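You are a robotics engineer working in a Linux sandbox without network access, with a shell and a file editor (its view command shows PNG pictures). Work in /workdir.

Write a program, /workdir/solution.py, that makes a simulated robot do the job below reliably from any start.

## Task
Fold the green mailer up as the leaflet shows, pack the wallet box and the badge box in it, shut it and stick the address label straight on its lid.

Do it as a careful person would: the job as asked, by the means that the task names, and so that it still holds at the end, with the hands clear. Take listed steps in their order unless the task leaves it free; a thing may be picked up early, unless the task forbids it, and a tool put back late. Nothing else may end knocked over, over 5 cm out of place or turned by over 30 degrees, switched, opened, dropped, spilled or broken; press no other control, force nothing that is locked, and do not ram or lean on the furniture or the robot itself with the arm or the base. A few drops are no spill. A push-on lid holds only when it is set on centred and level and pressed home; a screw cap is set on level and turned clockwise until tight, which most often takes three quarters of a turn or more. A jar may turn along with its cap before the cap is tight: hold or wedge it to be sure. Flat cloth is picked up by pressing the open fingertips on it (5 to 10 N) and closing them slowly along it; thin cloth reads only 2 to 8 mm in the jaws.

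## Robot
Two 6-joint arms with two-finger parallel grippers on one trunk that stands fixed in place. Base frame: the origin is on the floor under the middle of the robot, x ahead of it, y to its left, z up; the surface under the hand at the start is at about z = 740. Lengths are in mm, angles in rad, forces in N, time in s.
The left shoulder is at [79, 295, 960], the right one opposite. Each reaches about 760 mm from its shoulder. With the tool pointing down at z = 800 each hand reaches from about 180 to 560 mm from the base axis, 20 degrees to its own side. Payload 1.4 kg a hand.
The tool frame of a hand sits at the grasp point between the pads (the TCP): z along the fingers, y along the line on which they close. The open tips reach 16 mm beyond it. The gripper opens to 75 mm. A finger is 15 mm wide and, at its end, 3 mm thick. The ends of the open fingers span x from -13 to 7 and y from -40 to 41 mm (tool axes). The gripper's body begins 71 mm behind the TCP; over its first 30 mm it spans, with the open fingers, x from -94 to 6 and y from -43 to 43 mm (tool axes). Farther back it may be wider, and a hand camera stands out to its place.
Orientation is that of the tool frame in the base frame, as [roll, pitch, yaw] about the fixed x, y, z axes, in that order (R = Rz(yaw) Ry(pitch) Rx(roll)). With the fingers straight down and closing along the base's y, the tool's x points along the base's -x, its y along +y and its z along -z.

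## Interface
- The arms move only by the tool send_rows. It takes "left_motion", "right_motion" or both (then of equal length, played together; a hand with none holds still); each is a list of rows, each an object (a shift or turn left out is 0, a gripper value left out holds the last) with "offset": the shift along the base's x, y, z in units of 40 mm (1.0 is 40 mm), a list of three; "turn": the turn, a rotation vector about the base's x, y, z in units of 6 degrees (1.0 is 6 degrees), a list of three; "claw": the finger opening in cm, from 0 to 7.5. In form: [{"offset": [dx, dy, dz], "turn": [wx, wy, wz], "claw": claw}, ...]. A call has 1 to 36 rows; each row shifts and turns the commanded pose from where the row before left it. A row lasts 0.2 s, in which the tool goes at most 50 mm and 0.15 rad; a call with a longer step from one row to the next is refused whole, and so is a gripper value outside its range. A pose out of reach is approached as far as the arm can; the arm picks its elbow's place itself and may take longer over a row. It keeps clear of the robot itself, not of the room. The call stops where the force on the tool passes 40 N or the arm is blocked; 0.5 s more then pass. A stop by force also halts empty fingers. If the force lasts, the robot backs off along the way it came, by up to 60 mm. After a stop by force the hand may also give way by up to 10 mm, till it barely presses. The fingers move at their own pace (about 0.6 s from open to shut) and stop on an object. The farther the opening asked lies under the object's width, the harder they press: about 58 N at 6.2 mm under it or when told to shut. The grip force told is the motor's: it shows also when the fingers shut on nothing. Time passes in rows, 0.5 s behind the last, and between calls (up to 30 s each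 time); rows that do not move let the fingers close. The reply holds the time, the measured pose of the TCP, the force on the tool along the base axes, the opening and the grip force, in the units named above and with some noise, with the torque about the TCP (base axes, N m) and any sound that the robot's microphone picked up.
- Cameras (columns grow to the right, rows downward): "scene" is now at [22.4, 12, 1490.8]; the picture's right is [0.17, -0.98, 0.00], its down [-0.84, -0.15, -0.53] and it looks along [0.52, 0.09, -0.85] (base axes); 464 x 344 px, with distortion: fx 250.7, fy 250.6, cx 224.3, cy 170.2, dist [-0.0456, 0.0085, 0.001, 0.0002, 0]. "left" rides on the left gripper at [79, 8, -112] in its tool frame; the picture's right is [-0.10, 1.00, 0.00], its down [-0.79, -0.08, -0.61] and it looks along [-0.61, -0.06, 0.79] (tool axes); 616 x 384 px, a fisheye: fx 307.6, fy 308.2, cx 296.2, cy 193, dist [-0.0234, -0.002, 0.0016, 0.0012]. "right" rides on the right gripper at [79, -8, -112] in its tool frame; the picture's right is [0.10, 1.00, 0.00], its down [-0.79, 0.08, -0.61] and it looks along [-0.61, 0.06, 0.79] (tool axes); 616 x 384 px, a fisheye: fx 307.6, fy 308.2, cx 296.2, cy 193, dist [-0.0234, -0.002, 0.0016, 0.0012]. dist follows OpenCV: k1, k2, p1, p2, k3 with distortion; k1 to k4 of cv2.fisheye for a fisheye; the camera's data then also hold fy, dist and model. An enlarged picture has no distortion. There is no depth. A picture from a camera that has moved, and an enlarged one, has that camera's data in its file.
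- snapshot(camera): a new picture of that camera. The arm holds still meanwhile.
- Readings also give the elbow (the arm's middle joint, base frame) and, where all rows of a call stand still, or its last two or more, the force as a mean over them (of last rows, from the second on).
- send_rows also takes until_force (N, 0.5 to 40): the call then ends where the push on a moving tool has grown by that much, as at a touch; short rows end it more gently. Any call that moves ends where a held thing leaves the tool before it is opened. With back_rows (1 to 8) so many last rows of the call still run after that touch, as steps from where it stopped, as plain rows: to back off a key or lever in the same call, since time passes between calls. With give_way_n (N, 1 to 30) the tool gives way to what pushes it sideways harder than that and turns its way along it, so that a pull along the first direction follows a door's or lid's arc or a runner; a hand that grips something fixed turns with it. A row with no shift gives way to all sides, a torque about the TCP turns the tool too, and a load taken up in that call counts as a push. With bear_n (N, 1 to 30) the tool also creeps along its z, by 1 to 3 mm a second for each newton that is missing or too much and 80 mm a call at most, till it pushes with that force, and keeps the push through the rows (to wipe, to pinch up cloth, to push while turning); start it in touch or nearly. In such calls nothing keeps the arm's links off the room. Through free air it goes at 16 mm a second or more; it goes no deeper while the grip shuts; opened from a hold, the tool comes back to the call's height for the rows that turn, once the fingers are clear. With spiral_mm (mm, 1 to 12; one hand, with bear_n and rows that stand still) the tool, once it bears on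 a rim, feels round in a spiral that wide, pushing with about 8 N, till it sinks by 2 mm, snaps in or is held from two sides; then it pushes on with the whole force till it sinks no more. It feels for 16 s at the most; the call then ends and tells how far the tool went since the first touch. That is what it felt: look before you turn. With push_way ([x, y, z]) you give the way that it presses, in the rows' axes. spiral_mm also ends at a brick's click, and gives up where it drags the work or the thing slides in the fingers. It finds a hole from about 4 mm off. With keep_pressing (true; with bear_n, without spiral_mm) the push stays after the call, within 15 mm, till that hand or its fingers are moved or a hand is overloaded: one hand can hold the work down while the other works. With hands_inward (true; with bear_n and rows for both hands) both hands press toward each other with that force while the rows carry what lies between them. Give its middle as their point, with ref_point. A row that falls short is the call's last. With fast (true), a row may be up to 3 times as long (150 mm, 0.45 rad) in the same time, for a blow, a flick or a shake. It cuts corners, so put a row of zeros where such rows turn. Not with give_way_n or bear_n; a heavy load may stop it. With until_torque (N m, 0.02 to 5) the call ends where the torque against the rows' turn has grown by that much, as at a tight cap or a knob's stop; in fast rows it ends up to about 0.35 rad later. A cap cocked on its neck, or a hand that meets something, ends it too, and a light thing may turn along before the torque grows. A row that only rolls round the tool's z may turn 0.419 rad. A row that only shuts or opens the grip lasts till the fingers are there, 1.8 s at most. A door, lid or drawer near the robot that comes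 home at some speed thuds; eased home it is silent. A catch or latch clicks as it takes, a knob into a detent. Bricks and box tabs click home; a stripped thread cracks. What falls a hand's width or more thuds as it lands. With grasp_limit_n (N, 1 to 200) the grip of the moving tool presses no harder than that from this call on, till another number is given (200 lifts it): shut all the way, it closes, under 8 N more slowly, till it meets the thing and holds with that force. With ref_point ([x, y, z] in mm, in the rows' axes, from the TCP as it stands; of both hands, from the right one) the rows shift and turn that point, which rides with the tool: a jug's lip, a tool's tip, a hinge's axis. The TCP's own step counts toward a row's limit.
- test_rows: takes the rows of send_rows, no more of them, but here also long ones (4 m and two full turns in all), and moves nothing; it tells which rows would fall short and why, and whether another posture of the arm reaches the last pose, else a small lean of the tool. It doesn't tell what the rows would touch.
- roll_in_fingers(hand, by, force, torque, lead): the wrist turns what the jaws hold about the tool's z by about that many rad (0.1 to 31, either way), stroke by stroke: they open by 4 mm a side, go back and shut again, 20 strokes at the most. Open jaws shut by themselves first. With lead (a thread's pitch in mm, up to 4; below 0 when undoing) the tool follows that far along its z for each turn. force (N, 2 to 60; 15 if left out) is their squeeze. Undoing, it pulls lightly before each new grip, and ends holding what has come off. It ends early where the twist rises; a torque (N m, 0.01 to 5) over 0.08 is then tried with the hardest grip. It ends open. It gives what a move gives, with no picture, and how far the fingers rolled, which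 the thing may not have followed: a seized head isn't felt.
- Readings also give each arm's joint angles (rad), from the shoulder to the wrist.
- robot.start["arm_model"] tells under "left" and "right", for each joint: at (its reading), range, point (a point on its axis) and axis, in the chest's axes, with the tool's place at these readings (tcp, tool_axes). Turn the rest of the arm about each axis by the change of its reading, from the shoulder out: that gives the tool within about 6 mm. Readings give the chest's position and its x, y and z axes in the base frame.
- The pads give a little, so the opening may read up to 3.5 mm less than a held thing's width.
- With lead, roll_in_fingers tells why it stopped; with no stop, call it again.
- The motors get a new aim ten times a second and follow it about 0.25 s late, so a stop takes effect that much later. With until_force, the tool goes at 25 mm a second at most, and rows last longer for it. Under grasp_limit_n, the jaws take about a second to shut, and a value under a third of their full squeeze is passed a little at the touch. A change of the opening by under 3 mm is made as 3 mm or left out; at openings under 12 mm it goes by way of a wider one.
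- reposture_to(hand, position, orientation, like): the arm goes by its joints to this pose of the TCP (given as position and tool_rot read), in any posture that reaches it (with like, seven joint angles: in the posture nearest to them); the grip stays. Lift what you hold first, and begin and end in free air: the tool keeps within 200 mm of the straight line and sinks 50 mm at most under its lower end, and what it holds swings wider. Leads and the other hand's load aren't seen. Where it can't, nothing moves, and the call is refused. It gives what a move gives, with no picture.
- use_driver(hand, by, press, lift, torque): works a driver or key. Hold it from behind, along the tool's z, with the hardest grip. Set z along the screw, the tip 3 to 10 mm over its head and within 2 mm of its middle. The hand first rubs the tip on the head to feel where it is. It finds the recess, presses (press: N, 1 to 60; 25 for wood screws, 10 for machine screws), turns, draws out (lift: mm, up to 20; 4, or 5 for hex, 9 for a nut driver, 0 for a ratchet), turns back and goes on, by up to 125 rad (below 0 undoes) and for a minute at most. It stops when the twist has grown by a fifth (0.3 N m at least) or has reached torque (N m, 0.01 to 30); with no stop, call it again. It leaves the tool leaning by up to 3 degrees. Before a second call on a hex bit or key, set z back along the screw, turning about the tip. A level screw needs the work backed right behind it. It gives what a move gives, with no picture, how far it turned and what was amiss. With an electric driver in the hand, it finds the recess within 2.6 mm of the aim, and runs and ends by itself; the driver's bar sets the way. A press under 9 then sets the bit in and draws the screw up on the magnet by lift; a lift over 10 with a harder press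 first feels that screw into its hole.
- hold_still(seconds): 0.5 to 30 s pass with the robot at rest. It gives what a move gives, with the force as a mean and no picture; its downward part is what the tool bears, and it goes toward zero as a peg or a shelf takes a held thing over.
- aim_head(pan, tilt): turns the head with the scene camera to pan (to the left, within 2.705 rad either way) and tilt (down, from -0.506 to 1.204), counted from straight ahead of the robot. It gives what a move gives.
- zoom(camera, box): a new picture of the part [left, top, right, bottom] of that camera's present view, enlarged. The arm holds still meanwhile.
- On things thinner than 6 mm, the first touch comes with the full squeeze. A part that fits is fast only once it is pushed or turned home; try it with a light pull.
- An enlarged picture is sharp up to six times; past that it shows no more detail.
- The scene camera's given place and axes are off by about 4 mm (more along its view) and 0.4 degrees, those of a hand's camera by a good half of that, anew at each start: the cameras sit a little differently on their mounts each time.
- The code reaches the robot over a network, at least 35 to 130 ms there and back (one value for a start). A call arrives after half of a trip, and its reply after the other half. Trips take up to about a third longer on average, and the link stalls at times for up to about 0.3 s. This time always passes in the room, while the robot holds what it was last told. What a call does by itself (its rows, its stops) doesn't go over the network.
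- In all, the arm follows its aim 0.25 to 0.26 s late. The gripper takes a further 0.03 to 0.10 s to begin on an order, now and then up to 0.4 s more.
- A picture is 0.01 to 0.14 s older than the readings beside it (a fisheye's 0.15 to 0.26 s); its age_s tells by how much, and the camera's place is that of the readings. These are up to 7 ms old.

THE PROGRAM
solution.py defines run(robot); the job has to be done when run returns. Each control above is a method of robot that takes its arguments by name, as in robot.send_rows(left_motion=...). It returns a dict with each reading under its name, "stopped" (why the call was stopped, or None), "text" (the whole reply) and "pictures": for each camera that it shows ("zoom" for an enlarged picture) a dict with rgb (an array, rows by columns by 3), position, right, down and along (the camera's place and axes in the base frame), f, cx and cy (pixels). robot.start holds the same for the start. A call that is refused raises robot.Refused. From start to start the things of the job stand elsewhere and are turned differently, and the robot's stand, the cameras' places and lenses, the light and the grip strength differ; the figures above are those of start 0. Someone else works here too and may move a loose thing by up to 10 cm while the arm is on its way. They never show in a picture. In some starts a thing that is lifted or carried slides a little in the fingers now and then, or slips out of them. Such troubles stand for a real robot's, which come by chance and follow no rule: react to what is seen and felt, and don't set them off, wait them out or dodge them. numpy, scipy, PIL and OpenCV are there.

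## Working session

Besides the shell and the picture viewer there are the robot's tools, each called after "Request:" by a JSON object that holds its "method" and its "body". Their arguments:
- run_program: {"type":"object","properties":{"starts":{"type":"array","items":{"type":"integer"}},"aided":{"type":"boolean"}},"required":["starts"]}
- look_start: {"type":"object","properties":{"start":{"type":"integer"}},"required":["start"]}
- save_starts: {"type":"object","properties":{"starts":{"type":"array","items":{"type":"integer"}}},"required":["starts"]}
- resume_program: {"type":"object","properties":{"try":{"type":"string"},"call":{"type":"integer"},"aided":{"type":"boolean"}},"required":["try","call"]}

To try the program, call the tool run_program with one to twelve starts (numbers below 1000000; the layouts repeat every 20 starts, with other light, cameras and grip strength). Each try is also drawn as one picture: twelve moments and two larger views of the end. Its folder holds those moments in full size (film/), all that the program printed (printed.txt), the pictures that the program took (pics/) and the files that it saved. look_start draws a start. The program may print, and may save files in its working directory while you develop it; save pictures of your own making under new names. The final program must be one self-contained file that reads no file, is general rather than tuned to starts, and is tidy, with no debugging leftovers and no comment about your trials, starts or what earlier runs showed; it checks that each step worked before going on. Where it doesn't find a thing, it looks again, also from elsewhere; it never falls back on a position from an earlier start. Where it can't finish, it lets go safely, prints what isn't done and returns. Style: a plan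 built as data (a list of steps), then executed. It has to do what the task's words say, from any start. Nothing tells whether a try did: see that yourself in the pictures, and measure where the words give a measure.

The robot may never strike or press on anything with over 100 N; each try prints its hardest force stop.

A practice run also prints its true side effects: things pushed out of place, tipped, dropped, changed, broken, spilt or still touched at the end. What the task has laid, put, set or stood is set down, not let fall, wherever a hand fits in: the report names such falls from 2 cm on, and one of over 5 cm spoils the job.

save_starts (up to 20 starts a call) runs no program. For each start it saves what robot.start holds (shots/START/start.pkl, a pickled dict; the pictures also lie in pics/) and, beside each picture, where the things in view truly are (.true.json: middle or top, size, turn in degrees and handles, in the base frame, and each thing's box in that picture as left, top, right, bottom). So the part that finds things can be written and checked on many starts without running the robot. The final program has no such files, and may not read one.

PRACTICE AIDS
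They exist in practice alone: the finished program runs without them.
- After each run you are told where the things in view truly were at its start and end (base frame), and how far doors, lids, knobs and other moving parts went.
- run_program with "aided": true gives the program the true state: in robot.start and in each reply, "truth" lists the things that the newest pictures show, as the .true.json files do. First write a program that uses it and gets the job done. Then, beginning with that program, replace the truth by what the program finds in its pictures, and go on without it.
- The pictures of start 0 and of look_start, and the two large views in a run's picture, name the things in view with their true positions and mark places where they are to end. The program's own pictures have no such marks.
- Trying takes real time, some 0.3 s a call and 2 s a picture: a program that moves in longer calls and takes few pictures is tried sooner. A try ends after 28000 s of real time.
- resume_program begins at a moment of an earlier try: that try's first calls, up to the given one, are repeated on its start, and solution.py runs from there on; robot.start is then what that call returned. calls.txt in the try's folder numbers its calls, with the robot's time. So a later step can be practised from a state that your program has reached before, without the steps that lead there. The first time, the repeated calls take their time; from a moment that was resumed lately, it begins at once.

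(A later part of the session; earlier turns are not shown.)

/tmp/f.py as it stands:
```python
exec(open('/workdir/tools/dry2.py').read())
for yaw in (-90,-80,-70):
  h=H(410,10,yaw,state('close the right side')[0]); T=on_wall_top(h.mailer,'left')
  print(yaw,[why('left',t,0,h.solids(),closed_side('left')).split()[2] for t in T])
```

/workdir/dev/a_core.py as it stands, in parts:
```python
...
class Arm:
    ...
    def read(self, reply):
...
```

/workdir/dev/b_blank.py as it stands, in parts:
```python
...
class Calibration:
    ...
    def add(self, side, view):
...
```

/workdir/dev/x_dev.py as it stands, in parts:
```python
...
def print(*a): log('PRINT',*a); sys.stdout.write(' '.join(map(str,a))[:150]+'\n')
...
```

```bash
cd /workdir && cat dev/d_look.py dev/e_move.py
```

```text
# ---------------------------------------------------------------- looking

def cover(arm, tool, width):
    """The places and radii of balls that hide at least what an arm does."""
    points = balls(arm, tool, width)
    return np.vstack([points, points[-7:-2] + 45 * UP]), np.r_[RADII, RADII[-7:-2]] * 1.15 + 4


def without_arms(hands, view):
    """A view with the arms marked as hiding what lies behind them, and with the trunk before the table left out."""
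    if hands.near is not None:
        for x, y in product((0, 60, 120), range(-600, 600, 60)):
            tile = block("tile", flat(hands.near - 32 - x, y, 0), (60, 60, 0)).corners()
            if carry(inv(view.pose), tile)[:, 2].min() > 10:
                hide(view, tile)
    for arm in hands.arms.values():
        hide(view, *cover(arm, arm.tool(), arm.width))
    return view


def lookout(hands, side, target, heading, steep, distance, width=0.0, other=None):
    """A pose in which a hand's camera looks at a target along about a heading and downward by so many degrees."""
    arm, tools = hands.arms[side], []
    toward = unit((arm.shoulder - target) * (1, 1, 0))
    for shift, extra in sorted(product(range(0, 161, 40), (0, 10, 25, -12, -24)), key=lambda by: by[0] + 5 * abs(by[1])):
        rot = turn(UP, heading) @ turn((0, 1, 0), steep + extra + 24 - 90) @ pointing()
        sight = turn(UP, heading) @ turn((0, 1, 0), steep + extra) @ (distance, 0, 0)
        tool = holding(rot, arm.mount[:3, 3], target + shift * toward - sight)
        tools.append(raised(tool, max(0, TABLE + 60 - carry(tool, TIP)[2])))
    scores = ease(arm, np.array(tools), width, [], other=hands.filled(OTHER[side]) if other is None else other)
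    for solid in hands.solids():
        scores = np.minimum(scores, (solid.distance(balls(arm, np.array(tools), width)) - RADII).min(1) / 40)
    return tools[(scores > 0.7).argmax()] if scores.max() > 0.7 else None


def bearing(arm, point):
    return np.degrees(np.arctan2(*(point - arm.shoulder)[1::-1]))


def watch(hands, points, right):
    """A view from the head or the left hand that shows some points from above, past the right hand in some pose."""
    arm, middle, scene = hands.arms["left"], points.mean(0), hands.rig.scene
    places, radii = cover(hands.arms["right"], right, 0)

    def merit(eye):
        clear = cdist(np.linspace(eye, points, 40).reshape(-1, 3), places) > radii
        return clear.reshape(40, len(points), -1).all((0, 2)).mean() + 0.5 * unit(eye - middle)[2]

    other = np.vstack([hands.filled("right"), filling(hands.arms["right"], right) + (0, 0, 0, 10)])
    tools = [lookout(hands, "left", middle, bearing(arm, middle) + swing, steep, distance, 75, other)
             for swing, distance, steep in product((0, -40, 40, -80), (250, 330), (85, 65))]
    merits = [-1 if tool is None else merit(carry(tool, arm.mount[:3, 3])) - 0.004 * i for i, tool in enumerate(tools)]
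    if max(merits) < merit(scene.pose[:3, 3]) - 0.03:
        return scene
    tool = tools[np.argmax(merits)]
    hands.travel("left", tool, 75)
    return hands.rig.look("left")


def views(hands):
    """Pictures of the table: from the head, turned this way and that, and then from each hand."""
    for pan in (0, 0.3, -0.3):
        hands.rig.aim_head(pan)
        yield without_arms(hands, hands.rig.look("scene"))
    for side, arm in hands.arms.items():
        target = np.array([430, 230 * arm.sign, TABLE])
        tool = lookout(hands, side, target, bearing(arm, target), 70, 380)
        if tool is not None:
            hands.travel(side, tool)
            yield without_arms(hands, hands.rig.look(side))
            hands.draw_back(side)


def search(hands, name, finder):
    """What a finder makes of the first picture in which it finds something."""
    for view in views(hands):
        found = finder(view)
        if found is not None:
            hands.draw_back()
            hands.rig.aim_head(0)
            return found
    raise Trouble(f"the {name} isn't to be seen")


def on_table(hands, right=-650):
    """Marks the cells of the table, up to some y on the right, that are within reach."""
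    return (np.abs(XS - hands.near - 260) < 280) * ((YS < hands.left + 20) & (YS > right))[:, None]


def close_look(hands, view, solid, tint, margin=12):
    """The pose of a thing of some tint from an enlarged picture, or None if it isn't about where the solid is."""
    close = without_arms(hands, hands.rig.zoom(view, solid.corners(), margin))
    corners = carry(inv(solid.frame), solid.corners())
    place, share = match(close, Tints(close).votes(tint), corners, solid.frame)
    return place if share > 0.4 else None


def find_label(hands):
    def finder(view):
        place, score = spot_label(view, on_table(hands))
        return close_look(hands, view, block("label", place, LABEL), "white") if score > 0.3 else None

    hands.label = search(hands, "label", finder)
    hands.things["feeder"] = block("feeder", hands.label @ pose((0, 40, -FEEDER[2])), np.add(FEEDER, (14, 14, 0)))
    hands.things["label"] = block("label", hands.label, np.add(LABEL, (10, 10, 4)), low=-6)


def find_box(hands, name):
    def finder(view):
        if "feeder" in hands.things:
            hide(view, block("feeder", hands.things["feeder"].frame, np.add(FEEDER, 16)).corners())
        place, score = spot_box(view, name, on_table(hands, -450))
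        return close_look(hands, view, block(name, place, GOODS[name]), COLOURS[name]) if score > 0.3 else None

    hands.things[name] = block(name, search(hands, name, finder), GOODS[name])


def find_boxes(hands):
    for name in GOODS:
        find_box(hands, name)


def come_over(hands, name, tool, claw):
    """Bring the left hand over a box and see that this still lies where it did."""
    hands.travel("left", tool, claw)
    view, box = without_arms(hands, hands.rig.look("left")), hands.things[name]
    place, share = match(view, Tints(view).votes(COLOURS[name]), carry(inv(box.frame), box.corners()), box.frame)
    if share < 0.15 or np.linalg.norm(carry(place @ inv(box.frame), box.corners()) - box.corners(), axis=1).max() > 14:
        raise Trouble(f"the {name} isn't where it was")
    return place @ inv(box.frame)


def find_blank(hands):
    """Find the flat blank, the edges of the table and the leaflet."""
    def finder(view):
        place = spot_blank(view)
        if place is not None:
            hands.near, hands.left = table_edges(view)
            leaflet = spot_leaflet(view, place)[0]
            hands.things["leaflet"] = block("leaflet", leaflet, (430, 120, 290))
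        return place

    hands.near = None
    hands.mailer = Mailer(search(hands, "green mailer", finder))


def fixed_creases(hands, shape):
    """The creases that needn't be looked at: the latched ones, and those that a lowered lid hides."""
    return hands.latched | ({"flap", "left wing", "right wing"} if shape.angles["lid"] > 35 else set())


def look(hands, before=None, unsure=()):
    """See where the mailer lies and how it is folded: as expected, as before, or otherwise at the creases named."""
    expected = hands.mailer
    shapes = [expected]
    if before is not None and before.angles != expected.angles:
        shapes.append(before.folded({name: expected.angles[name] for name in hands.latched}))
    corners = np.vstack([solid.corners() for shape in shapes + [expected.folded({name: angle}) for name in unsure for angle in (0, 45, 90)]
                         for solid in shape.solids()])

    def finder(view, margin=35, shifts=tuple(product((-60, 0, 60), (-60, 0, 60), (-0.3, 0, 0.3)))):
        close = hands.rig.zoom(view, corners, margin)
        if expected.angles["lid"] < 35:
            hide(close, hands.things["leaflet"].corners())
        misfit, mailer = min((Fit(close, shape, unsure, fixed_creases(hands, shape)).best(shifts) for shape in shapes),
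                             key=lambda fit: fit[0])
        return mailer if misfit < (0.06 if mailer.angles["lid"] > 35 and len(shifts) > 1 else 0.03) else None

    hands.mailer = finder(hands.rig.scene, 8, [(0, 0, 0)]) or search(hands, "green mailer", finder)


def look_at_lid(hands):
    """From above a lid that is ajar looks shut, so look at it from the side."""
    m, fits = hands.mailer, []
    shapes, loose = [m.folded({"lid": lid, "flap": flap}) for lid, flap in ((46, 74), (80, 95))], {"lid", "flap"}
    corners = np.vstack([solid.corners() for lid in (30, 90) for solid in m.folded({"lid": lid}).solids()])
    for swing, side in product((10, 30, 50), SIDES):
        heading = yaw_of(m.place) + 90 + (90 - swing) * WAY[side]
        tool = lookout(hands, side, m.at("base", 0, 0, WALL + 25), heading, 18, 250, 75)
        if tool is not None:
            hands.travel(side, tool, 75)
            close = hands.rig.zoom(hands.rig.look(side), corners)
            fits += [Fit(close, shape, loose, set(PANELS) - loose).best([(0, 0, 0)]) for shape in shapes]
            hands.draw_back(side)
            misfit, seen = min(fits, key=lambda fit: fit[0])
            if misfit < 0.02 + 0.01 * len(fits) / len(shapes):
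                lid, flap = seen.angles["lid"], np.clip(seen.angles["flap"] + 3, 25, 76)
                tucked = lid > (62 if flap > 60 else 68)
                hands.mailer = m.folded({"lid": min(lid, 90), "flap": 95} if tucked else {"lid": min(lid, 55), "flap": flap})
                return
    raise Trouble("the lid can't be made out")


def look_for_box(hands, name):
    """See whether a box lies in the mailer, or else where it does lie."""
    m, size = hands.mailer, GOODS[name]
    if m.angles["left outer wall"] > 80:
        mouth = block("mouth", m.place, (146, 98, WALL), WALL).corners()
        close = hands.rig.zoom(hands.rig.scene, mouth, 25)
        hide(close, mouth)
        if (getattr(Tints(close), COLOURS[name]) * close.hidden).sum() / close.hidden.sum() > 0.3 * size[0] * size[1] / (146 * 98):
            hands.floor += size[2]
            del hands.things[name]
            return
    find_box(hands, name)


def look_for_label(hands):
    """See whether the label lies on the lid, or else where it does lie."""
    if hands.pinch is None:
        place = close_look(hands, hands.rig.scene, block("label", hands.mailer.place @ ON_LID, LABEL), "white", 25)
        if place is None:
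            find_label(hands)
        seen = inv(hands.mailer.place) @ (hands.label if place is None else place)
        hands.stuck = seen if np.linalg.norm(gap(seen, ON_LID)[:3]) < 40 else None


# Each sighting: how far the camera is swung round the blank, how steeply it looks down, and from how far.
TOUR = ((0, 62, 270), (-70, 55, 230), (-35, 85, 240), (35, 45, 230), (80, 70, 230), (30, 88, 210), (0, 45, 200))


def calibrate(hands):
    """Look at the flat blank from many sides, to learn where the hands and the cameras truly are."""
    rig = hands.rig
    scene = rig.look("scene")
    close = rig.zoom(scene, carry(hands.mailer.place, rim(OUTLINE)[0]))
    from_head = sight_blank(close, hands.mailer.place, 2)
    if from_head is None:
        raise Trouble("the outline of the blank can't be made out")
    calibration = Calibration(rig, level(close.pose @ inv(from_head[0])))
    for side, arm in rig.arms.items():
        middle, count = carry(calibration.blank, (0, 40, 0)), 0
        for swing, steep, distance in TOUR:
            tool = lookout(hands, side, middle, bearing(arm, middle) + swing * arm.sign, steep, distance)
            if tool is not None:
                hands.travel(side, tool)
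                count += calibration.add(side, rig.look(side))
        hands.draw_back(side)
        if count < 3:
            raise Trouble(f"the {side} hand's camera doesn't see enough of the blank")
    hands.mailer = Mailer(calibration.blank)
    rig.head_error = inv(scene.told) @ calibration.blank @ from_head[0] @ inv(close.pose) @ scene.pose
    rig.look("scene")


# ---------------------------------------------------------------- sliding things about

UPRIGHT = ROTATIONS[ROTATIONS[:, 2, 2] < -0.6]


def between(start, goal, count):
    return np.array([nudged(start, gap(start, goal) * t) for t in np.linspace(0, 1, count)])


def pull(hands, paths, force):
    """Bear on something with the fingertips of one hand or both, and draw it along their paths."""
    for side, path in paths.items():
        hands.press(side, Mark(path[0], 0), force)
    marks = {side: [Mark(b, force=0.4 * force * unit(b[:3, 3] - a[:3, 3] + 1e-6) - force * UP) for a, b in zip(path, path[1:])]
             for side, path in paths.items()}
    hands.rig.move(marks, step=8)
    hands.rig.follow({side: path[-1:] for side, path in marks.items()}, every_way=True)
    for side in paths:
        hands.let_go(side)


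def tow(hands, shapes):
    """Slide the mailer by a latched wall, if a hand can pinch one all the way. Tells whether it did."""
    closed = [side for side in SIDES if f"{side} outer wall" in hands.latched]
    walls = [((WAY[side] * 78, y, 40), 90, closed_side(side)) for side in closed for y in (-5, -22)]
    walls += [((x, -50, 40), 0, ("front wall",)) for x in (-35, 35) if len(closed) == 2]
    rots = np.concatenate([turn((0, 1, 0), np.arange(-50, 51, 10)) @ pointing(face=(face, 0, 0)) for face in (1, -1)])
    options = []
    for side, (spot, yaw, touched) in product(SIDES, walls):
        paths = np.array([shape.place for shape in shapes]) @ holding(turn(UP, yaw) @ rots, TIP, spot)[:, None]
        paths = np.concatenate([raised(paths[:, :1], 40), paths, raised(paths[:, -1:], 40)], 1)
        scores = hands.rate(side, paths, 36, shapes[:1] + shapes + shapes[-1:], touched)
        merits = np.minimum(scores, 1) - 0.3 * rots[:, 2, 2] - 0.01 * len(options)
        options.append((merits.max(), scores[merits.argmax()], side, paths[merits.argmax()]))
    _, score, side, (above, grasp, *path, off) = max(options, key=lambda option: option[0])
    if score < 0.4:
        return False
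    hands.draw_back(OTHER[side])
    hands.travel(side, above, 36)
    hands.rig.move({side: [grasp, Mark(grasp, 0, rows=7), *path, Mark(path[-1], rows=2), Mark(path[-1], 36, rows=4), off]},
                   step=11, slips=1, grasp_limit_n=12)
    return True


def drag_holds(hands, side, shapes):
    """The paths of poses in which a hand can bear on its side of the mailer as that slides, and their merits."""
    wall = hands.mailer.angles[f"{side} outer wall"]
    if wall > 80 and hands.floor < WALL:
        paths = np.stack([on_wall_top(shape, side) for shape in shapes], 1)
        return paths, -np.linspace(0, 0.2, len(paths))
    paths = np.concatenate([np.stack([hand_on(UPRIGHT, shape.at("base", WAY[side] * x, y, hands.floor)) for shape in shapes], 1)
                            for x in ((60,) if wall > 10 else (115, 60)) for y in (-25, 25)])
    return paths, -np.linspace(0, 0.2, len(paths)) - paths[:, 0, 2, 2]


def drag(hands, goal):
    """Slide the mailer to a pose: by a wall, or else with a hand on each side of it."""
    shapes, paths = [hands.mailer.moved(place) for place in between(hands.mailer.place, goal, 4)], {}
    if not (hands.latched and hands.floor < WALL and tow(hands, shapes)):
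        for side in SIDES:
            options, merits = drag_holds(hands, side, shapes)
            touched = closed_side(side) if hands.mailer.angles[f"{side} outer wall"] > 80 else ()
            other = filling(hands.arms["left"], paths["left"]) if paths else None
            scores = hands.rate(side, options, 0, shapes, touched, other)
            best = (np.minimum(scores, 1) + merits).argmax()
            hands.need(scores[best], "slide the mailer")
            paths[side] = options[best]
        pull(hands, paths, 8)
    hands.mailer = shapes[-1]


def clearance(hands, spots):
    """For some spots (x, y, yaw): how far the mailer would lie from the things around it, and its base from the table's edge."""
    own = np.vstack([np.linspace(solid.corners(), np.roll(solid.corners(), 1, 0), 4)[1:].reshape(-1, 3)
                     for solid in hands.mailer.moved(np.eye(4)).solids()])
    own = np.unique(np.maximum(own, (-np.inf, -np.inf, 9)).round(), axis=0)
    places = flat(*np.moveaxis(spots, -1, 0))
    points, base = carry(places, own), carry(places, block("base", pose(), (166, 103, 0)).corners())
    gaps = [solid.distance(points).min(-1) for solid in [*hands.things.values(), ROBOT[0]]]
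    return np.min(gaps + [base[..., 0].min(-1) - hands.near], 0)


def first_leg(hands, start, goal, corners):
    """Where to slide the mailer first: to the goal, or to a corner by which it gets there without meeting anything."""
    corners = np.vstack([goal, corners[np.linalg.norm((corners - start) * (1, 1, 3), axis=1) > 35]])
    routes = np.concatenate([np.linspace(start, corners, 7, axis=1)[:, 1:], np.linspace(corners, goal, 7, axis=1)[:, 1:]], 1)
    legs = np.linalg.norm(np.diff(routes, axis=1, prepend=np.broadcast_to(start, (len(routes), 1, 3))) * (1, 1, 3), axis=-1)
    costs = (legs * (1 + 0.05 * (14 - clearance(hands, routes)).clip(0) ** 2)).sum(1)
    return corners[(costs + 40 * (np.arange(len(costs)) > 0)).argmin()]


def make_room(hands, best, act, *args):
    """Unless a step has room where the mailer lies, slide that toward a place near the step's best one where it has."""
    place, scale = hands.mailer.place, (45, 60, 20)
    here = np.r_[place[:2, 3], best[2] + wrap(yaw_of(place) - best[2])]
    room = Rehearsal(hands, place).room_for(act, *args) - (clearance(hands, here) < -5)
    if room > 0.5:
        return False
    spots = best + np.array(list(product(range(-120, 61, 15), range(-80, 201, 20), range(-30, 41, 5))), float)
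    costs = np.linalg.norm((spots - best) / scale, axis=1) + 0.3 * (16 - clearance(hands, spots)).clip(0)
    goal = None
    for count in range(220):
        spot = spots[costs.argmin()]
        found = Rehearsal(hands, flat(*spot)).room_for(act, *args)
        if found > max(room + 0.1, ENOUGH):
            corner = first_leg(hands, here, spot, spots[::11])
            stops = (flat(*stop) for stop in (corner, (here + corner) / 2))
            stop = next((stop for stop in stops if Rehearsal(hands, place).room_for(drag, stop) > ENOUGH), None)
            if stop is not None:
                goal, room = stop, found
        if room > np.interp(count, (0, 25, 150), (0.75, 0.3, ENOUGH)):
            break
        costs += 2.5 * np.exp(-1.5 * np.linalg.norm((spots - spot) / scale, axis=1) ** 2)
    if goal is not None:
        drag(hands, goal)
    return goal is not None


def parking(hands, name, places):
    """How badly a box would lie at some places: it belongs well left of the work, in easy reach and by itself."""
    x, y = places[..., 0], places[..., 1]
    faults = [min(390, hands.left - 65) - y, y - hands.left + 50, max(hands.near + 55, 310) - x, y - 110 - x, x - 500, y - 470]
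    faults += [85 - hands.things[other].distance(places) for other in GOODS if other != name and other in hands.things]
    return np.clip(faults, 0, None).sum(0)


def park(hands, name):
    """Slide a box off the blank and out of the way."""
    box = hands.things[name]
    start = box.frame[:3, 3]
    goals = np.array([(x, y, TABLE) for x in range(240, 541, 15) for y in range(300, 521, 15)], float)
    tracks = np.linspace(start, goals, 12, axis=1)[:, 2:]
    others = [solid.distance(tracks) for other, solid in hands.things.items() if other != name]
    blank = np.min([solid.distance(tracks) for solid in hands.mailer.solids()], 0)
    lying = min(solid.distance(start) for solid in hands.mailer.solids())
    bumps = (50 - np.min(others, 0)).clip(0).max(1) + (min(lying, 50) - blank).clip(0).max(1)
    goal = goals[(parking(hands, name, goals) + bumps + 0.15 * np.linalg.norm(goals - start, axis=1)).argmin()]
    options = np.stack([hand_on(UPRIGHT, top + box.high * UP) for top in np.linspace(start, goal, 3)], 1)
    scores = hands.rate("left", np.concatenate([raised(options[:, :1], 25), options], 1), 0, touched=(name,))
    best = (np.minimum(scores, 1) - 0.5 * options[:, 0, 2, 2]).argmax()
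    hands.need(scores[best], f"slide the {name} aside")
    come_over(hands, name, raised(options[best, 0], 25), 0)
    hold, room = hands.find_hold("right", [(x, 0) for x in (40, 110, 170)], [], filling(hands.arms["left"], options[best]), 66)
    if lying < 40 and room > ENOUGH:
        hands.press("right", hold)
    pull(hands, {"left": options[best]}, 6)
    hands.things[name] = block(name, pose(goal - start) @ box.frame, GOODS[name])
```

```bash
cd /workdir && cat dev/f_pack.py
```

```text
# ---------------------------------------------------------------- packing

def box_routes(start, stops, goal, tilt=0):
    """Poses of a box on its way through some stops to a goal, where it is tilted, for each way round that it can turn."""
    places = np.array([start[:3, 3], *stops, goal[:3, 3]])
    lengths = np.linalg.norm(np.diff(places, axis=0), axis=1)
    places = np.vstack([places[:1]] + [np.linspace(a, b, int(length / 45) + 2)[1:]
                                       for a, b, length in zip(places, places[1:], lengths)])
    gone = np.r_[0, np.linalg.norm(np.diff(places[:, :2], axis=0), axis=1).cumsum()]
    shares = np.minimum(gone / max(gone[-1] - 150, gone[-1] / 2, 1), 1)
    least = wrap(yaw_of(goal) - yaw_of(start), 180)
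    return [pose(places, turn(goal[:3, 0], shares * tilt) @ turn(UP, yaw_of(start) + shares * by))
            for by in (least, least - 180 * np.sign(least))]


def plan_carry(hands, name, routes):
    """The ease of the best grasp and route for a box, and the tool's poses along it."""
    width = GOODS[name][1]
    rots = np.concatenate([turn((0, 1, 0), face * np.arange(-30, 51, 10)) @ pointing(face=(face, 0, 0)) for face in (1, -1)])
    grasps = hand_on(rots, (0, 0, 5) + 6 * rots[:, :, 2] * (1, 1, 0))
    options = []
    for route in routes:
        paths = route @ grasps[:, None]
        scores = hands.rate("left", np.concatenate([raised(paths[:, :1], 30), paths], 1),
                            [75, 75] + [width + 4] * (len(route) - 1), touched=(name, "front wall", "back wall", "lid"))
        merits = np.minimum(scores, 0.8) - 0.2 * rots[:, 2, 2] - 0.01 * len(options)
        options.append((merits.max(), scores[merits.argmax()], paths[merits.argmax()]))
    return max(options, key=lambda option: option[0])[1:]


def carry_box(hands, name, path):
    """Take a box across its width, carry it low and set it down. If it meets something, put it back."""
    rig, arm, width = hands.rig, hands.arms["left"], GOODS[name][1]

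    def check_grip():
        if abs(arm.width - width) > 5:
            raise Trouble(f"the {name} isn't between the fingers")

    grasp = come_over(hands, name, raised(path[0], 30), 75) @ path[0]
    rig.move({"left": [raised(grasp, 22)]}, step=8)
    rig.settle("left", 3, 2)
    rig.move({"left": [grasp, Mark(grasp, 0, rows=7)]}, step=10, grasp_limit_n=16)
    try:
        check_grip()
        rig.move({"left": list(path[1:-2])}, step=16)
        rig.settle("left", 2, 2)
        check_grip()
        rig.move({"left": [path[-2], Mark(path[-1], force=-1.5 * UP)]}, step=8)
    except Trouble:
        if abs(arm.width - width) < 5:
            gone = np.linalg.norm(path[:, :3, 3] - arm.tool()[:3, 3], axis=1).argmin()
            rig.move({"left": [*path[:gone][::-1], path[0], Mark(path[0], 75, rows=5), raised(path[0], 30)]}, step=12)
        raise
    rig.move({"left": [Mark(path[-1], width + 8, rows=4), raised(path[-1], 20), path[-3]]}, step=8)


def pack(hands, name):
    """Lay a box in the middle of the mailer, on top of what is there."""
    m, start = hands.mailer, hands.things[name].frame
    stops = [start[:3, 3] + 28 * UP] + [m.at("base", *p) for p in ((-215, -20, 32), (-160, -20, 76), (0, -8, 76), (0, 5, 48))]
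    score, path = plan_carry(hands, name, box_routes(start, stops, m.place @ pose((0, 13, hands.floor + 7)), 13))
    hands.need(score, f"pack the {name}")
    carry_box(hands, name, path)


# ---------------------------------------------------------------- shutting

def pinch_lid(hands, side, shapes, other):
    """Hold the upright lid by reaching over its flat wing."""
    way = WAY[side]
    fingers = turn(UP, way * np.arange(-10, 61, 10)) @ (-way, 0, 0)
    grasps = np.concatenate([hand((way * 59, y, CARD / 2), fingers, face * np.cross(fingers, UP))
                             for face in (1, -1) for y in (145, 160, 172)])
    paths = np.stack([shapes[0].frames["lid"] @ grasps @ pose((0, 0, -d)) for d in (95, 45, 0, 0)], 1)
    scores = hands.rate(side, paths, [36, 36, 36, 3], shapes[:1] * 3 + [shapes[-4]], ("lid", f"{side} wing"), other)
    hands.need(scores.max(), "hold the lid")
    outside, _, grasp, _ = paths[scores.argmax()]
    hands.travel(side, outside, 36)
    hands.rig.move({side: [grasp, Mark(grasp, 0, rows=5), Mark(grasp, force=-6 * UP, rows=4)]}, step=12, grasp_limit_n=50)
    return [Mark(grasp, rows=3), Mark(grasp, 36, rows=4), outside]


# The front fingertip's way round the crease of a wing or the flap: outward and forward of the crease, the opening,
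# the fold's angle and the push for each 100 mm of crease.
# The flap is folded less far, as it is its spring against the front wall that keeps the lid shut.
TAB_IN = [(38, 10, 10, 20, 2.6), (35, 20, 14, 37, 3), (27, 29, 28, 55, 2.8), (14, 35, 42, 73, 2.2), (0, 36, 46, 93, 2)]
WING_HOME = [(-20, 33, 43, 123, 1.8), (-38, 31, 39, 140, 1.5), (-38, 18, 21, 158, 0), (-38, 65, 72, 100, 0), (30, 65, 72, 92, 0)]
FLAP_HOME = [(-14, 35, 45, 113, 1.8), (-16, 34, 42, 116, 1), (-16, 65, 72, 90, 0), (45, 65, 72, 70, 0)]


def fold_tab(hands, side, tab):
    """Funnel a wing or the flap between the jaws, one finger behind the lid, and squeeze it toward the lid."""
    m, rig, holder = hands.mailer.folded({"lid": min(hands.mailer.angles["lid"], 6)}), hands.rig, OTHER[side]
    _, _, at, out = PANELS[tab]
    along, length = np.cross(out, UP), 1.5 if tab == "flap" else 0.9
    start = min(m.angles[tab], 35) if tab == "flap" else m.angles[tab]
    first = [(*(turn(UP, start) @ (r, -off, 0))[:2], 10, start, 0) for r, off in ((60, 30), (38, 14))]
    moments = np.array(first + [moment for moment in TAB_IN if moment[3] > start + 8]
                       + (FLAP_HOME if tab == "flap" else WING_HOME))
    shapes, widths = [m.folded({tab: angle}) for angle in moments[:, 3]], moments[:, 2]
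    # A wing is pushed near the lid's own crease, and a little farther than its own way, as the lid gives.
    shift = (WAY[side] * 15, 0, 0) if tab == "flap" else (0, -8, 0) + np.outer(4 * (moments[:, 3] < 80), UP)
    places = carry(m.frames["lid"], at + shift + moments[:, :2] @ (out, UP))
    fingers = turn(UP, np.arange(-45, 46, 7.5)) @ -out
    rots = m.frames["lid"][:3, :3] @ np.concatenate([turn(along, slant) @ pointing(fingers, face * np.cross(fingers, UP))
                                                     for slant in (0, -12, 12) for face in (1, -1)])
    forward = rots[:, None, :, 1] * np.sign(rots[:, None, :, 1] @ m.way(UP, "lid"))[..., None]
    paths = holding(rots[:, None], TIP, places - forward * widths[:, None] / 2)
    scores = hands.rate(side, paths, widths, shapes, (tab, "lid"))
    best = (np.minimum(scores, 1.1) - np.linspace(0, 0.15, len(scores))).argmax()
    hands.need(scores[best], f"fold the {tab}")
    filled = filling(hands.arms[side], paths[best], 45)
    hands.draw_back(side)
    if tab == "flap":
        leave = pinch_lid(hands, holder, shapes, filled)
    else:
        hold, room = hands.find_hold(holder, [(0, 2), (-20, 2), (20, 2)], shapes, filled)
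        hands.need(room, "hold the mailer down")
        hands.press(holder, hold, 11)
        leave = [Mark(hold.tool, rows=2), raised(hold.tool, 25)]
    marks = [Mark(tool, width, shape.way(UP, tab) * push * length, gradual=True)
             for tool, width, shape, push in zip(paths[best], widths, shapes, moments[:, 4])]
    hands.travel(side, marks[0].tool, widths[0])
    rig.follow({side: marks[1:-3]}, most=7 if tab == "flap" else 4, slips=2, grasp_limit_n=15)
    if abs(hands.arms[side].miss() @ m.way(UP, "lid")) > 18:
        raise Trouble(f"the fingertip has slid off the {tab}")
    rig.move({side: [marks[-3]._replace(rows=4)]}, slips=2)
    rig.wait(12)
    rig.move({side: [marks[-2]._replace(rows=5), marks[-1]]}, step=10, slips=2)
    hands.mailer = shapes[-1]
    hands.draw_back(side)
    rig.move({holder: leave}, step=15)


def side_holds(mailer, side, outward=80):
    """Poses in which the open fingertips stand on the top of a side wall, clear of the lid's way."""
    way = WAY[side]
    return np.array([holding(mailer.place[:3, :3] @ turn((0, 1, 0), way * lean) @ pointing(face=(-way, 0, 0)),
                             (7, 0, 16), mailer.at("base", way * outward, 0, WALL + 5 * np.tan(np.radians(lean))))
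                     for lean in (15, 22, 30)])


# The jaws astride the lid's front edge: the angles of lid and flap, the hand's tilt, the opening,
# the y of the back fingertip on the lid, and the pushes across the lid and along it toward its crease.
LID_OVER = [(lid, 75, 0, 75, 180, push, 0) for lid, push in ((15, 1.5), (32, 2), (46, 2.3), (59, 2.4), (45, 0), (32, 0))]
LID_IN = [(58, 126, 26, 30, 176, 1.6, 1.6), (63, 126, 29, 30, 176, 2, 1.4), (68, 126, 32, 30, 176, 2.2, 1.2),
          (74, 100, 12, 48, 178, 2.6, 0), (80, 92, 5, 75, 179, 3, 0), (87, 90, 3, 75, 179, 3, 0)]
LID_BACK = [(42, 122, 16, 43, 172, 0, 1.5), (28, 122, 2, 42, 172, -0.5, 1.5), (14, 122, -10, 42, 172, -0.7, 1.5),
            (24, 72, -10, 75, 182, 0, 0)]
# The same while the lid stays as it is: without its angle, and with the tilt counted from that.
FLAP_IN = [(75, -42, 49, 193, 1.1, 0), (80, -41, 49, 187, 1, 1.3), (92, -39, 46, 181, 0.9, 2.2), (104, -37, 42, 177, 0.9, 2.6),
           (116, -34, 36, 176, 0.9, 2.4), (126, -31, 30, 176, 1.1, 1.8)]
FLAP_BACK = [(55, -28, 75, 193, 0, 0), (75, -26, 63, 192, 0, 0), (95, -22, 56, 188, 0, 0.5), (112, -21, 49, 180, 0, 1.5)]


def plan_lid(hands, side, moments):
    m, way, holder = hands.mailer, WAY[side], OTHER[side]
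    moments = np.array([(min(m.angles["lid"], 52), m.angles["flap"], *moments[0][2:5], 0, 0)] * 3 + moments)
    shapes, widths = [m.folded({"lid": lid, "flap": flap}) for lid, flap in moments[:, :2]], moments[:, 3]
    offs, lifts = np.r_[6, 6, 2, np.zeros(len(moments) - 3)], np.r_[50, np.zeros(len(moments) - 1)]
    leans = turn((1, 0, 0), moments[:, 2]) @ UP @ m.place[:3, :3].T
    paths = []
    for x in (0, 20):
        places = [shape.at("lid", way * x, y, -off) for shape, y, off in zip(shapes, moments[:, 4], offs)] + lifts[:, None] * leans
        for lean in range(0, 51, 10):
            for face in (1, -1):
                rots = m.place[:3, :3] @ turn((1, 0, 0), moments[:, 2]) @ turn((0, 1, 0), way * lean) @ pointing(face=(face, 0, 0))
                back = rots[:, :, 1] * np.sign(rots[:, :, 1] @ m.way((0, 1, 0)))[:, None]
                paths.append(holding(rots, TIP, places - back * widths[:, None] / 2 - 5.5 * np.sin(np.radians(lean)) * rots[:, :, 2]))
    paths, holds, options = np.array(paths), side_holds(m, holder), []
    rooms = hands.rate(holder, np.stack([raised(holds, 25), holds, holds, holds], 1), 50, [m, *shapes[2::len(shapes) // 3][:3]],
                       (*closed_side(holder), f"{holder} wing", "lid"))
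    for index, (hold, room) in enumerate(zip(holds, rooms)):
        scores = hands.rate(side, paths, widths, shapes, ("lid", "flap"), filling(hands.arms[holder], hold, 50))
        best = (np.minimum(scores, 1) - np.linspace(0, 0.1, len(scores))).argmax()
        options.append((min(scores[best], room, 0.9), -index, paths[best]))
    score, index, path = max(options, key=lambda option: option[:2])
    marks = [Mark(tool, width, shape.way((0, -along, across), "lid"), gradual=True)
             for tool, shape, width, (across, along) in zip(path, shapes, widths, moments[:, 5:])]
    return score, side, -index, marks


def astride_lid(hands, moments):
    """Hold the mailer by a side wall and set the other hand astride the lid's edge. Gives that hand and its marks."""
    score, side, index, marks = max((plan_lid(hands, side, moments) for side in SIDES), key=lambda option: option[0])
    hands.need(score, "lower the lid")
    holder = OTHER[side]
    hands.draw_back(side)
    for outward in (78, 74, 71):
        hands.press(holder, Mark(side_holds(hands.mailer, holder, outward)[index], 50), 17)
        if hands.arms[holder].miss()[2] < 6:
            break
        hands.let_go(holder, 45)
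    hands.travel(side, *marks[0][:2])
    hands.rig.settle(side, 2.5, 2)
    hands.rig.move({side: marks[1:3]}, step=10)
    return side, marks[3:]


def bend_lid(hands):
    """Bend the lid part of the way down, which takes its wings inside the side walls."""
    m, rig = hands.mailer, hands.rig
    side, marks = astride_lid(hands, [moment for moment in LID_OVER if moment[0] > min(m.angles["lid"] + 5, 31)])
    rig.move({side: marks[:-2]}, step=8)
    rig.follow({side: [marks[-3]]}, most=3)
    jammed = hands.arms[side].miss() @ unit(marks[-3].force) > 10
    rig.wait(0.5 if jammed else 10)
    rig.move({side: [*marks[-2:], raised(marks[-1].tool, 50)]}, step=10)
    if jammed:
        hands.mailer = m.folded({wing: m.angles[wing] - 4 for wing in ("left wing", "right wing")})
        raise Trouble("a wing stands on its side wall")
    hands.mailer = m.folded({"lid": 36, "left wing": 90, "right wing": 90})


def refold_flap(hands):
    """After a tuck that missed: catch the flap by its edge, fold it again and bend the lid back up by it."""
    m, rig = hands.mailer, hands.rig
    lid = min(m.angles["lid"], 53)
    side, marks = astride_lid(hands, [(lid, flap, lid + tilt, *rest) for flap, tilt, *rest in FLAP_BACK] + LID_BACK)
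    rig.follow({side: [mark._replace(rows=3) for mark in marks[:-1]]}, every_way=True, most=3, slips=2, grasp_limit_n=14)
    rig.wait(10)
    rig.move({side: [marks[-1]._replace(rows=6), raised(marks[-1].tool, 50)]}, step=10, slips=2)
    hands.mailer = m.folded({"lid": 34, "flap": 72})


def tuck_lid(hands):
    """Push the flap in, pinch it to the lid and lower both, so that the flap passes inside the front wall.

    The lid is pressed against its spring first: else the push on the flap would turn the lid and not the flap."""
    m, rig = hands.mailer, hands.rig
    rest = min(m.angles["lid"], 52)
    lid, (flap, tilt, *grip, _, _) = np.clip(rest + 15, 48, 56), FLAP_IN[0]
    side, marks = astride_lid(hands, [(rest, flap, rest + tilt, *grip, 0.3, 0)]
                              + [(lid, flap, lid + tilt, *more) for flap, tilt, *more in FLAP_IN] + LID_IN)
    rig.follow({side: [mark._replace(rows=2) for mark in marks[1:-3]]}, every_way=True, most=3, slips=2, grasp_limit_n=14)
    if hands.arms[side].miss()[2] < -9:
        raise Trouble("the lid doesn't come down")
    rig.move({side: [*marks[-3:], marks[-1]._replace(force=-14 * UP, rows=6)]}, step=6, slips=2)
    rig.wait(10)
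    hands.mailer = m.folded({"lid": 80, "flap": 95})


def press_lid(hands):
    """Press the lid home near its front edge, which wedges its flap behind the front wall."""
    m = hands.mailer
    shut = m.folded({"lid": 90, "flap": 90})
    rots = ROTATIONS[ROTATIONS[:, 2, 2] < -0.8]
    paths = np.stack([hand_on(rots, place) for place in (m.at("lid", 0, 185, 0) + 20 * UP, shut.at("lid", 0, 185, 0))], 1)
    merits = {side: np.minimum(hands.rate(side, paths, 0, [m, shut], ("lid", "flap")), 1) - 2 * rots[:, 2, 2] for side in SIDES}
    side = max(SIDES, key=lambda side: merits[side].max())
    above, down = paths[merits[side].argmax()]
    hands.need(merits[side].max() + 2 * down[2, 2], "press the lid home")
    force = min(22, strongest(hands.arms[side], down))
    hands.travel(side, above)
    hands.rig.move({side: [Mark(down, force=-2 * UP, rows=4), Mark(down, force=-force * UP, rows=4)]}, step=8)
    hands.rig.wait(10)
    hands.rig.move({side: [Mark(down, rows=10), Mark(raised(down, 10), rows=10), raised(down, 40)]}, step=8)
    hands.mailer, hands.floor = shut, WALL
```

```bash
cd /workdir && cat tools/build.sh; for f in a_core b_blank c_model c_sight c_things d_hands d_look e_fold e_move f_pack g_label h_plan; do awk -v f=$f 'length>120{print f":"FNR": "length}' dev/$f.py; done | wc -l; python3 -c "import black" ; python3 -c "import pyflakes"; python3 -c "import autopep8"; python3 -c "import yapf"
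cat dev/{a_core,b_blank,c_model,c_sight,c_things,d_hands,d_look,e_fold,e_move,f_pack,g_label,h_plan}.py > /tmp/all.py; python3 - <<'E'
import ast,collections,re
src=open('/tmp/all.py').read(); t=ast.parse(src)
words=collections.Counter(re.findall(r'[A-Za-z_]\w*',src))
names=set()
for n in ast.walk(t):
    if isinstance(n,(ast.FunctionDef,ast.ClassDef)): names.add(n.name)
    if isinstance(n,ast.Name) and isinstance(n.ctx,ast.Store): names.add(n.id)
    if isinstance(n,ast.Attribute) and isinstance(n.ctx,ast.Store): names.add(n.attr)
print([n for n in names if words[n]<2])
# unused locals/args
for f in ast.walk(t):
    if isinstance(f,ast.FunctionDef):
        st={n.id for n in ast.walk(f) if isinstance(n,ast.Name) and isinstance(n.ctx,ast.Store)}|{a.arg for a in f.args.args}
        ld={n.id for n in ast.walk(f) if isinstance(n,ast.Name) and isinstance(n.ctx,ast.Load)}
        u=st-ld-{'_','self','__'}
        if u: print(f.name,u)
print(len(src.splitlines()),len(src))
E
```

```text
#!/bin/bash
cd /workdir/dev; cat "$@" > ../solution.py; cd ..; python3 -m py_compile solution.py && date
58
['run', 'felt']
label_on_lid {'tries'}
2639 137012Traceback (most recent call last):
  File "<string>", line 1, in <module>
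    import black
ModuleNotFoundError: No module named 'black'
Traceback (most recent call last):
  File "<string>", line 1, in <module>
    import pyflakes
ModuleNotFoundError: No module named 'pyflakes'
Traceback (most recent call last):
  File "<string>", line 1, in <module>
    import autopep8
ModuleNotFoundError: No module named 'autopep8'
Traceback (most recent call last):
  File "<string>", line 1, in <module>
    import yapf
ModuleNotFoundError: No module named 'yapf'
```

```bash
cd /workdir && cp /tmp/all.py /tmp/all_before.py; for f in a_core b_blank c_model c_sight c_things d_hands d_look e_fold e_move f_pack g_label h_plan; do awk -v f=$f 'length>120{print f":"FNR": "length}' dev/$f.py; done | tr '\n' ' '; cat tools/ed.py
```

```text
a_core:185: 122 b_blank:12: 121 c_sight:11: 121 c_sight:74: 122 c_sight:124: 123 c_things:41: 135 d_hands:36: 134 d_look:27: 121 d_look:160: 139 d_look:191: 125 d_look:203: 131 e_fold:42: 128 e_fold:72: 124 e_fold:96: 123 e_fold:118: 122 e_fold:155: 121 e_fold:176: 130 e_fold:198: 121 e_fold:230: 131 e_fold:279: 133 e_move:16: 127 e_move:42: 123 e_move:53: 128 e_move:75: 129 e_move:88: 125 e_move:89: 124 e_move:124: 127 e_move:145: 127 f_pack:6: 122 f_pack:21: 125 f_pack:62: 126 f_pack:81: 122 f_pack:89: 129 f_pack:107: 121 f_pack:147: 121 f_pack:153: 127 f_pack:155: 121 f_pack:166: 131 f_pack:169: 131 f_pack:171: 134 f_pack:173: 128 f_pack:222: 121 f_pack:237: 122 f_pack:250: 122 f_pack:251: 128 g_label:27: 127 g_label:39: 124 g_label:64: 132 g_label:84: 122 g_label:91: 122 g_label:103: 121 g_label:121: 131 g_label:152: 123 h_plan:20: 121 h_plan:70: 129 h_plan:75: 127 h_plan:78: 149 h_plan:88: 131 def edit(p,*pairs):
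    p='/workdir/dev/'+p
    t=open(p).read()
    for a,b in pairs:
        assert t.count(a)==1,(p,a,t.count(a))
        t=t.replace(a,b)
    open(p,'w').write(t)
```

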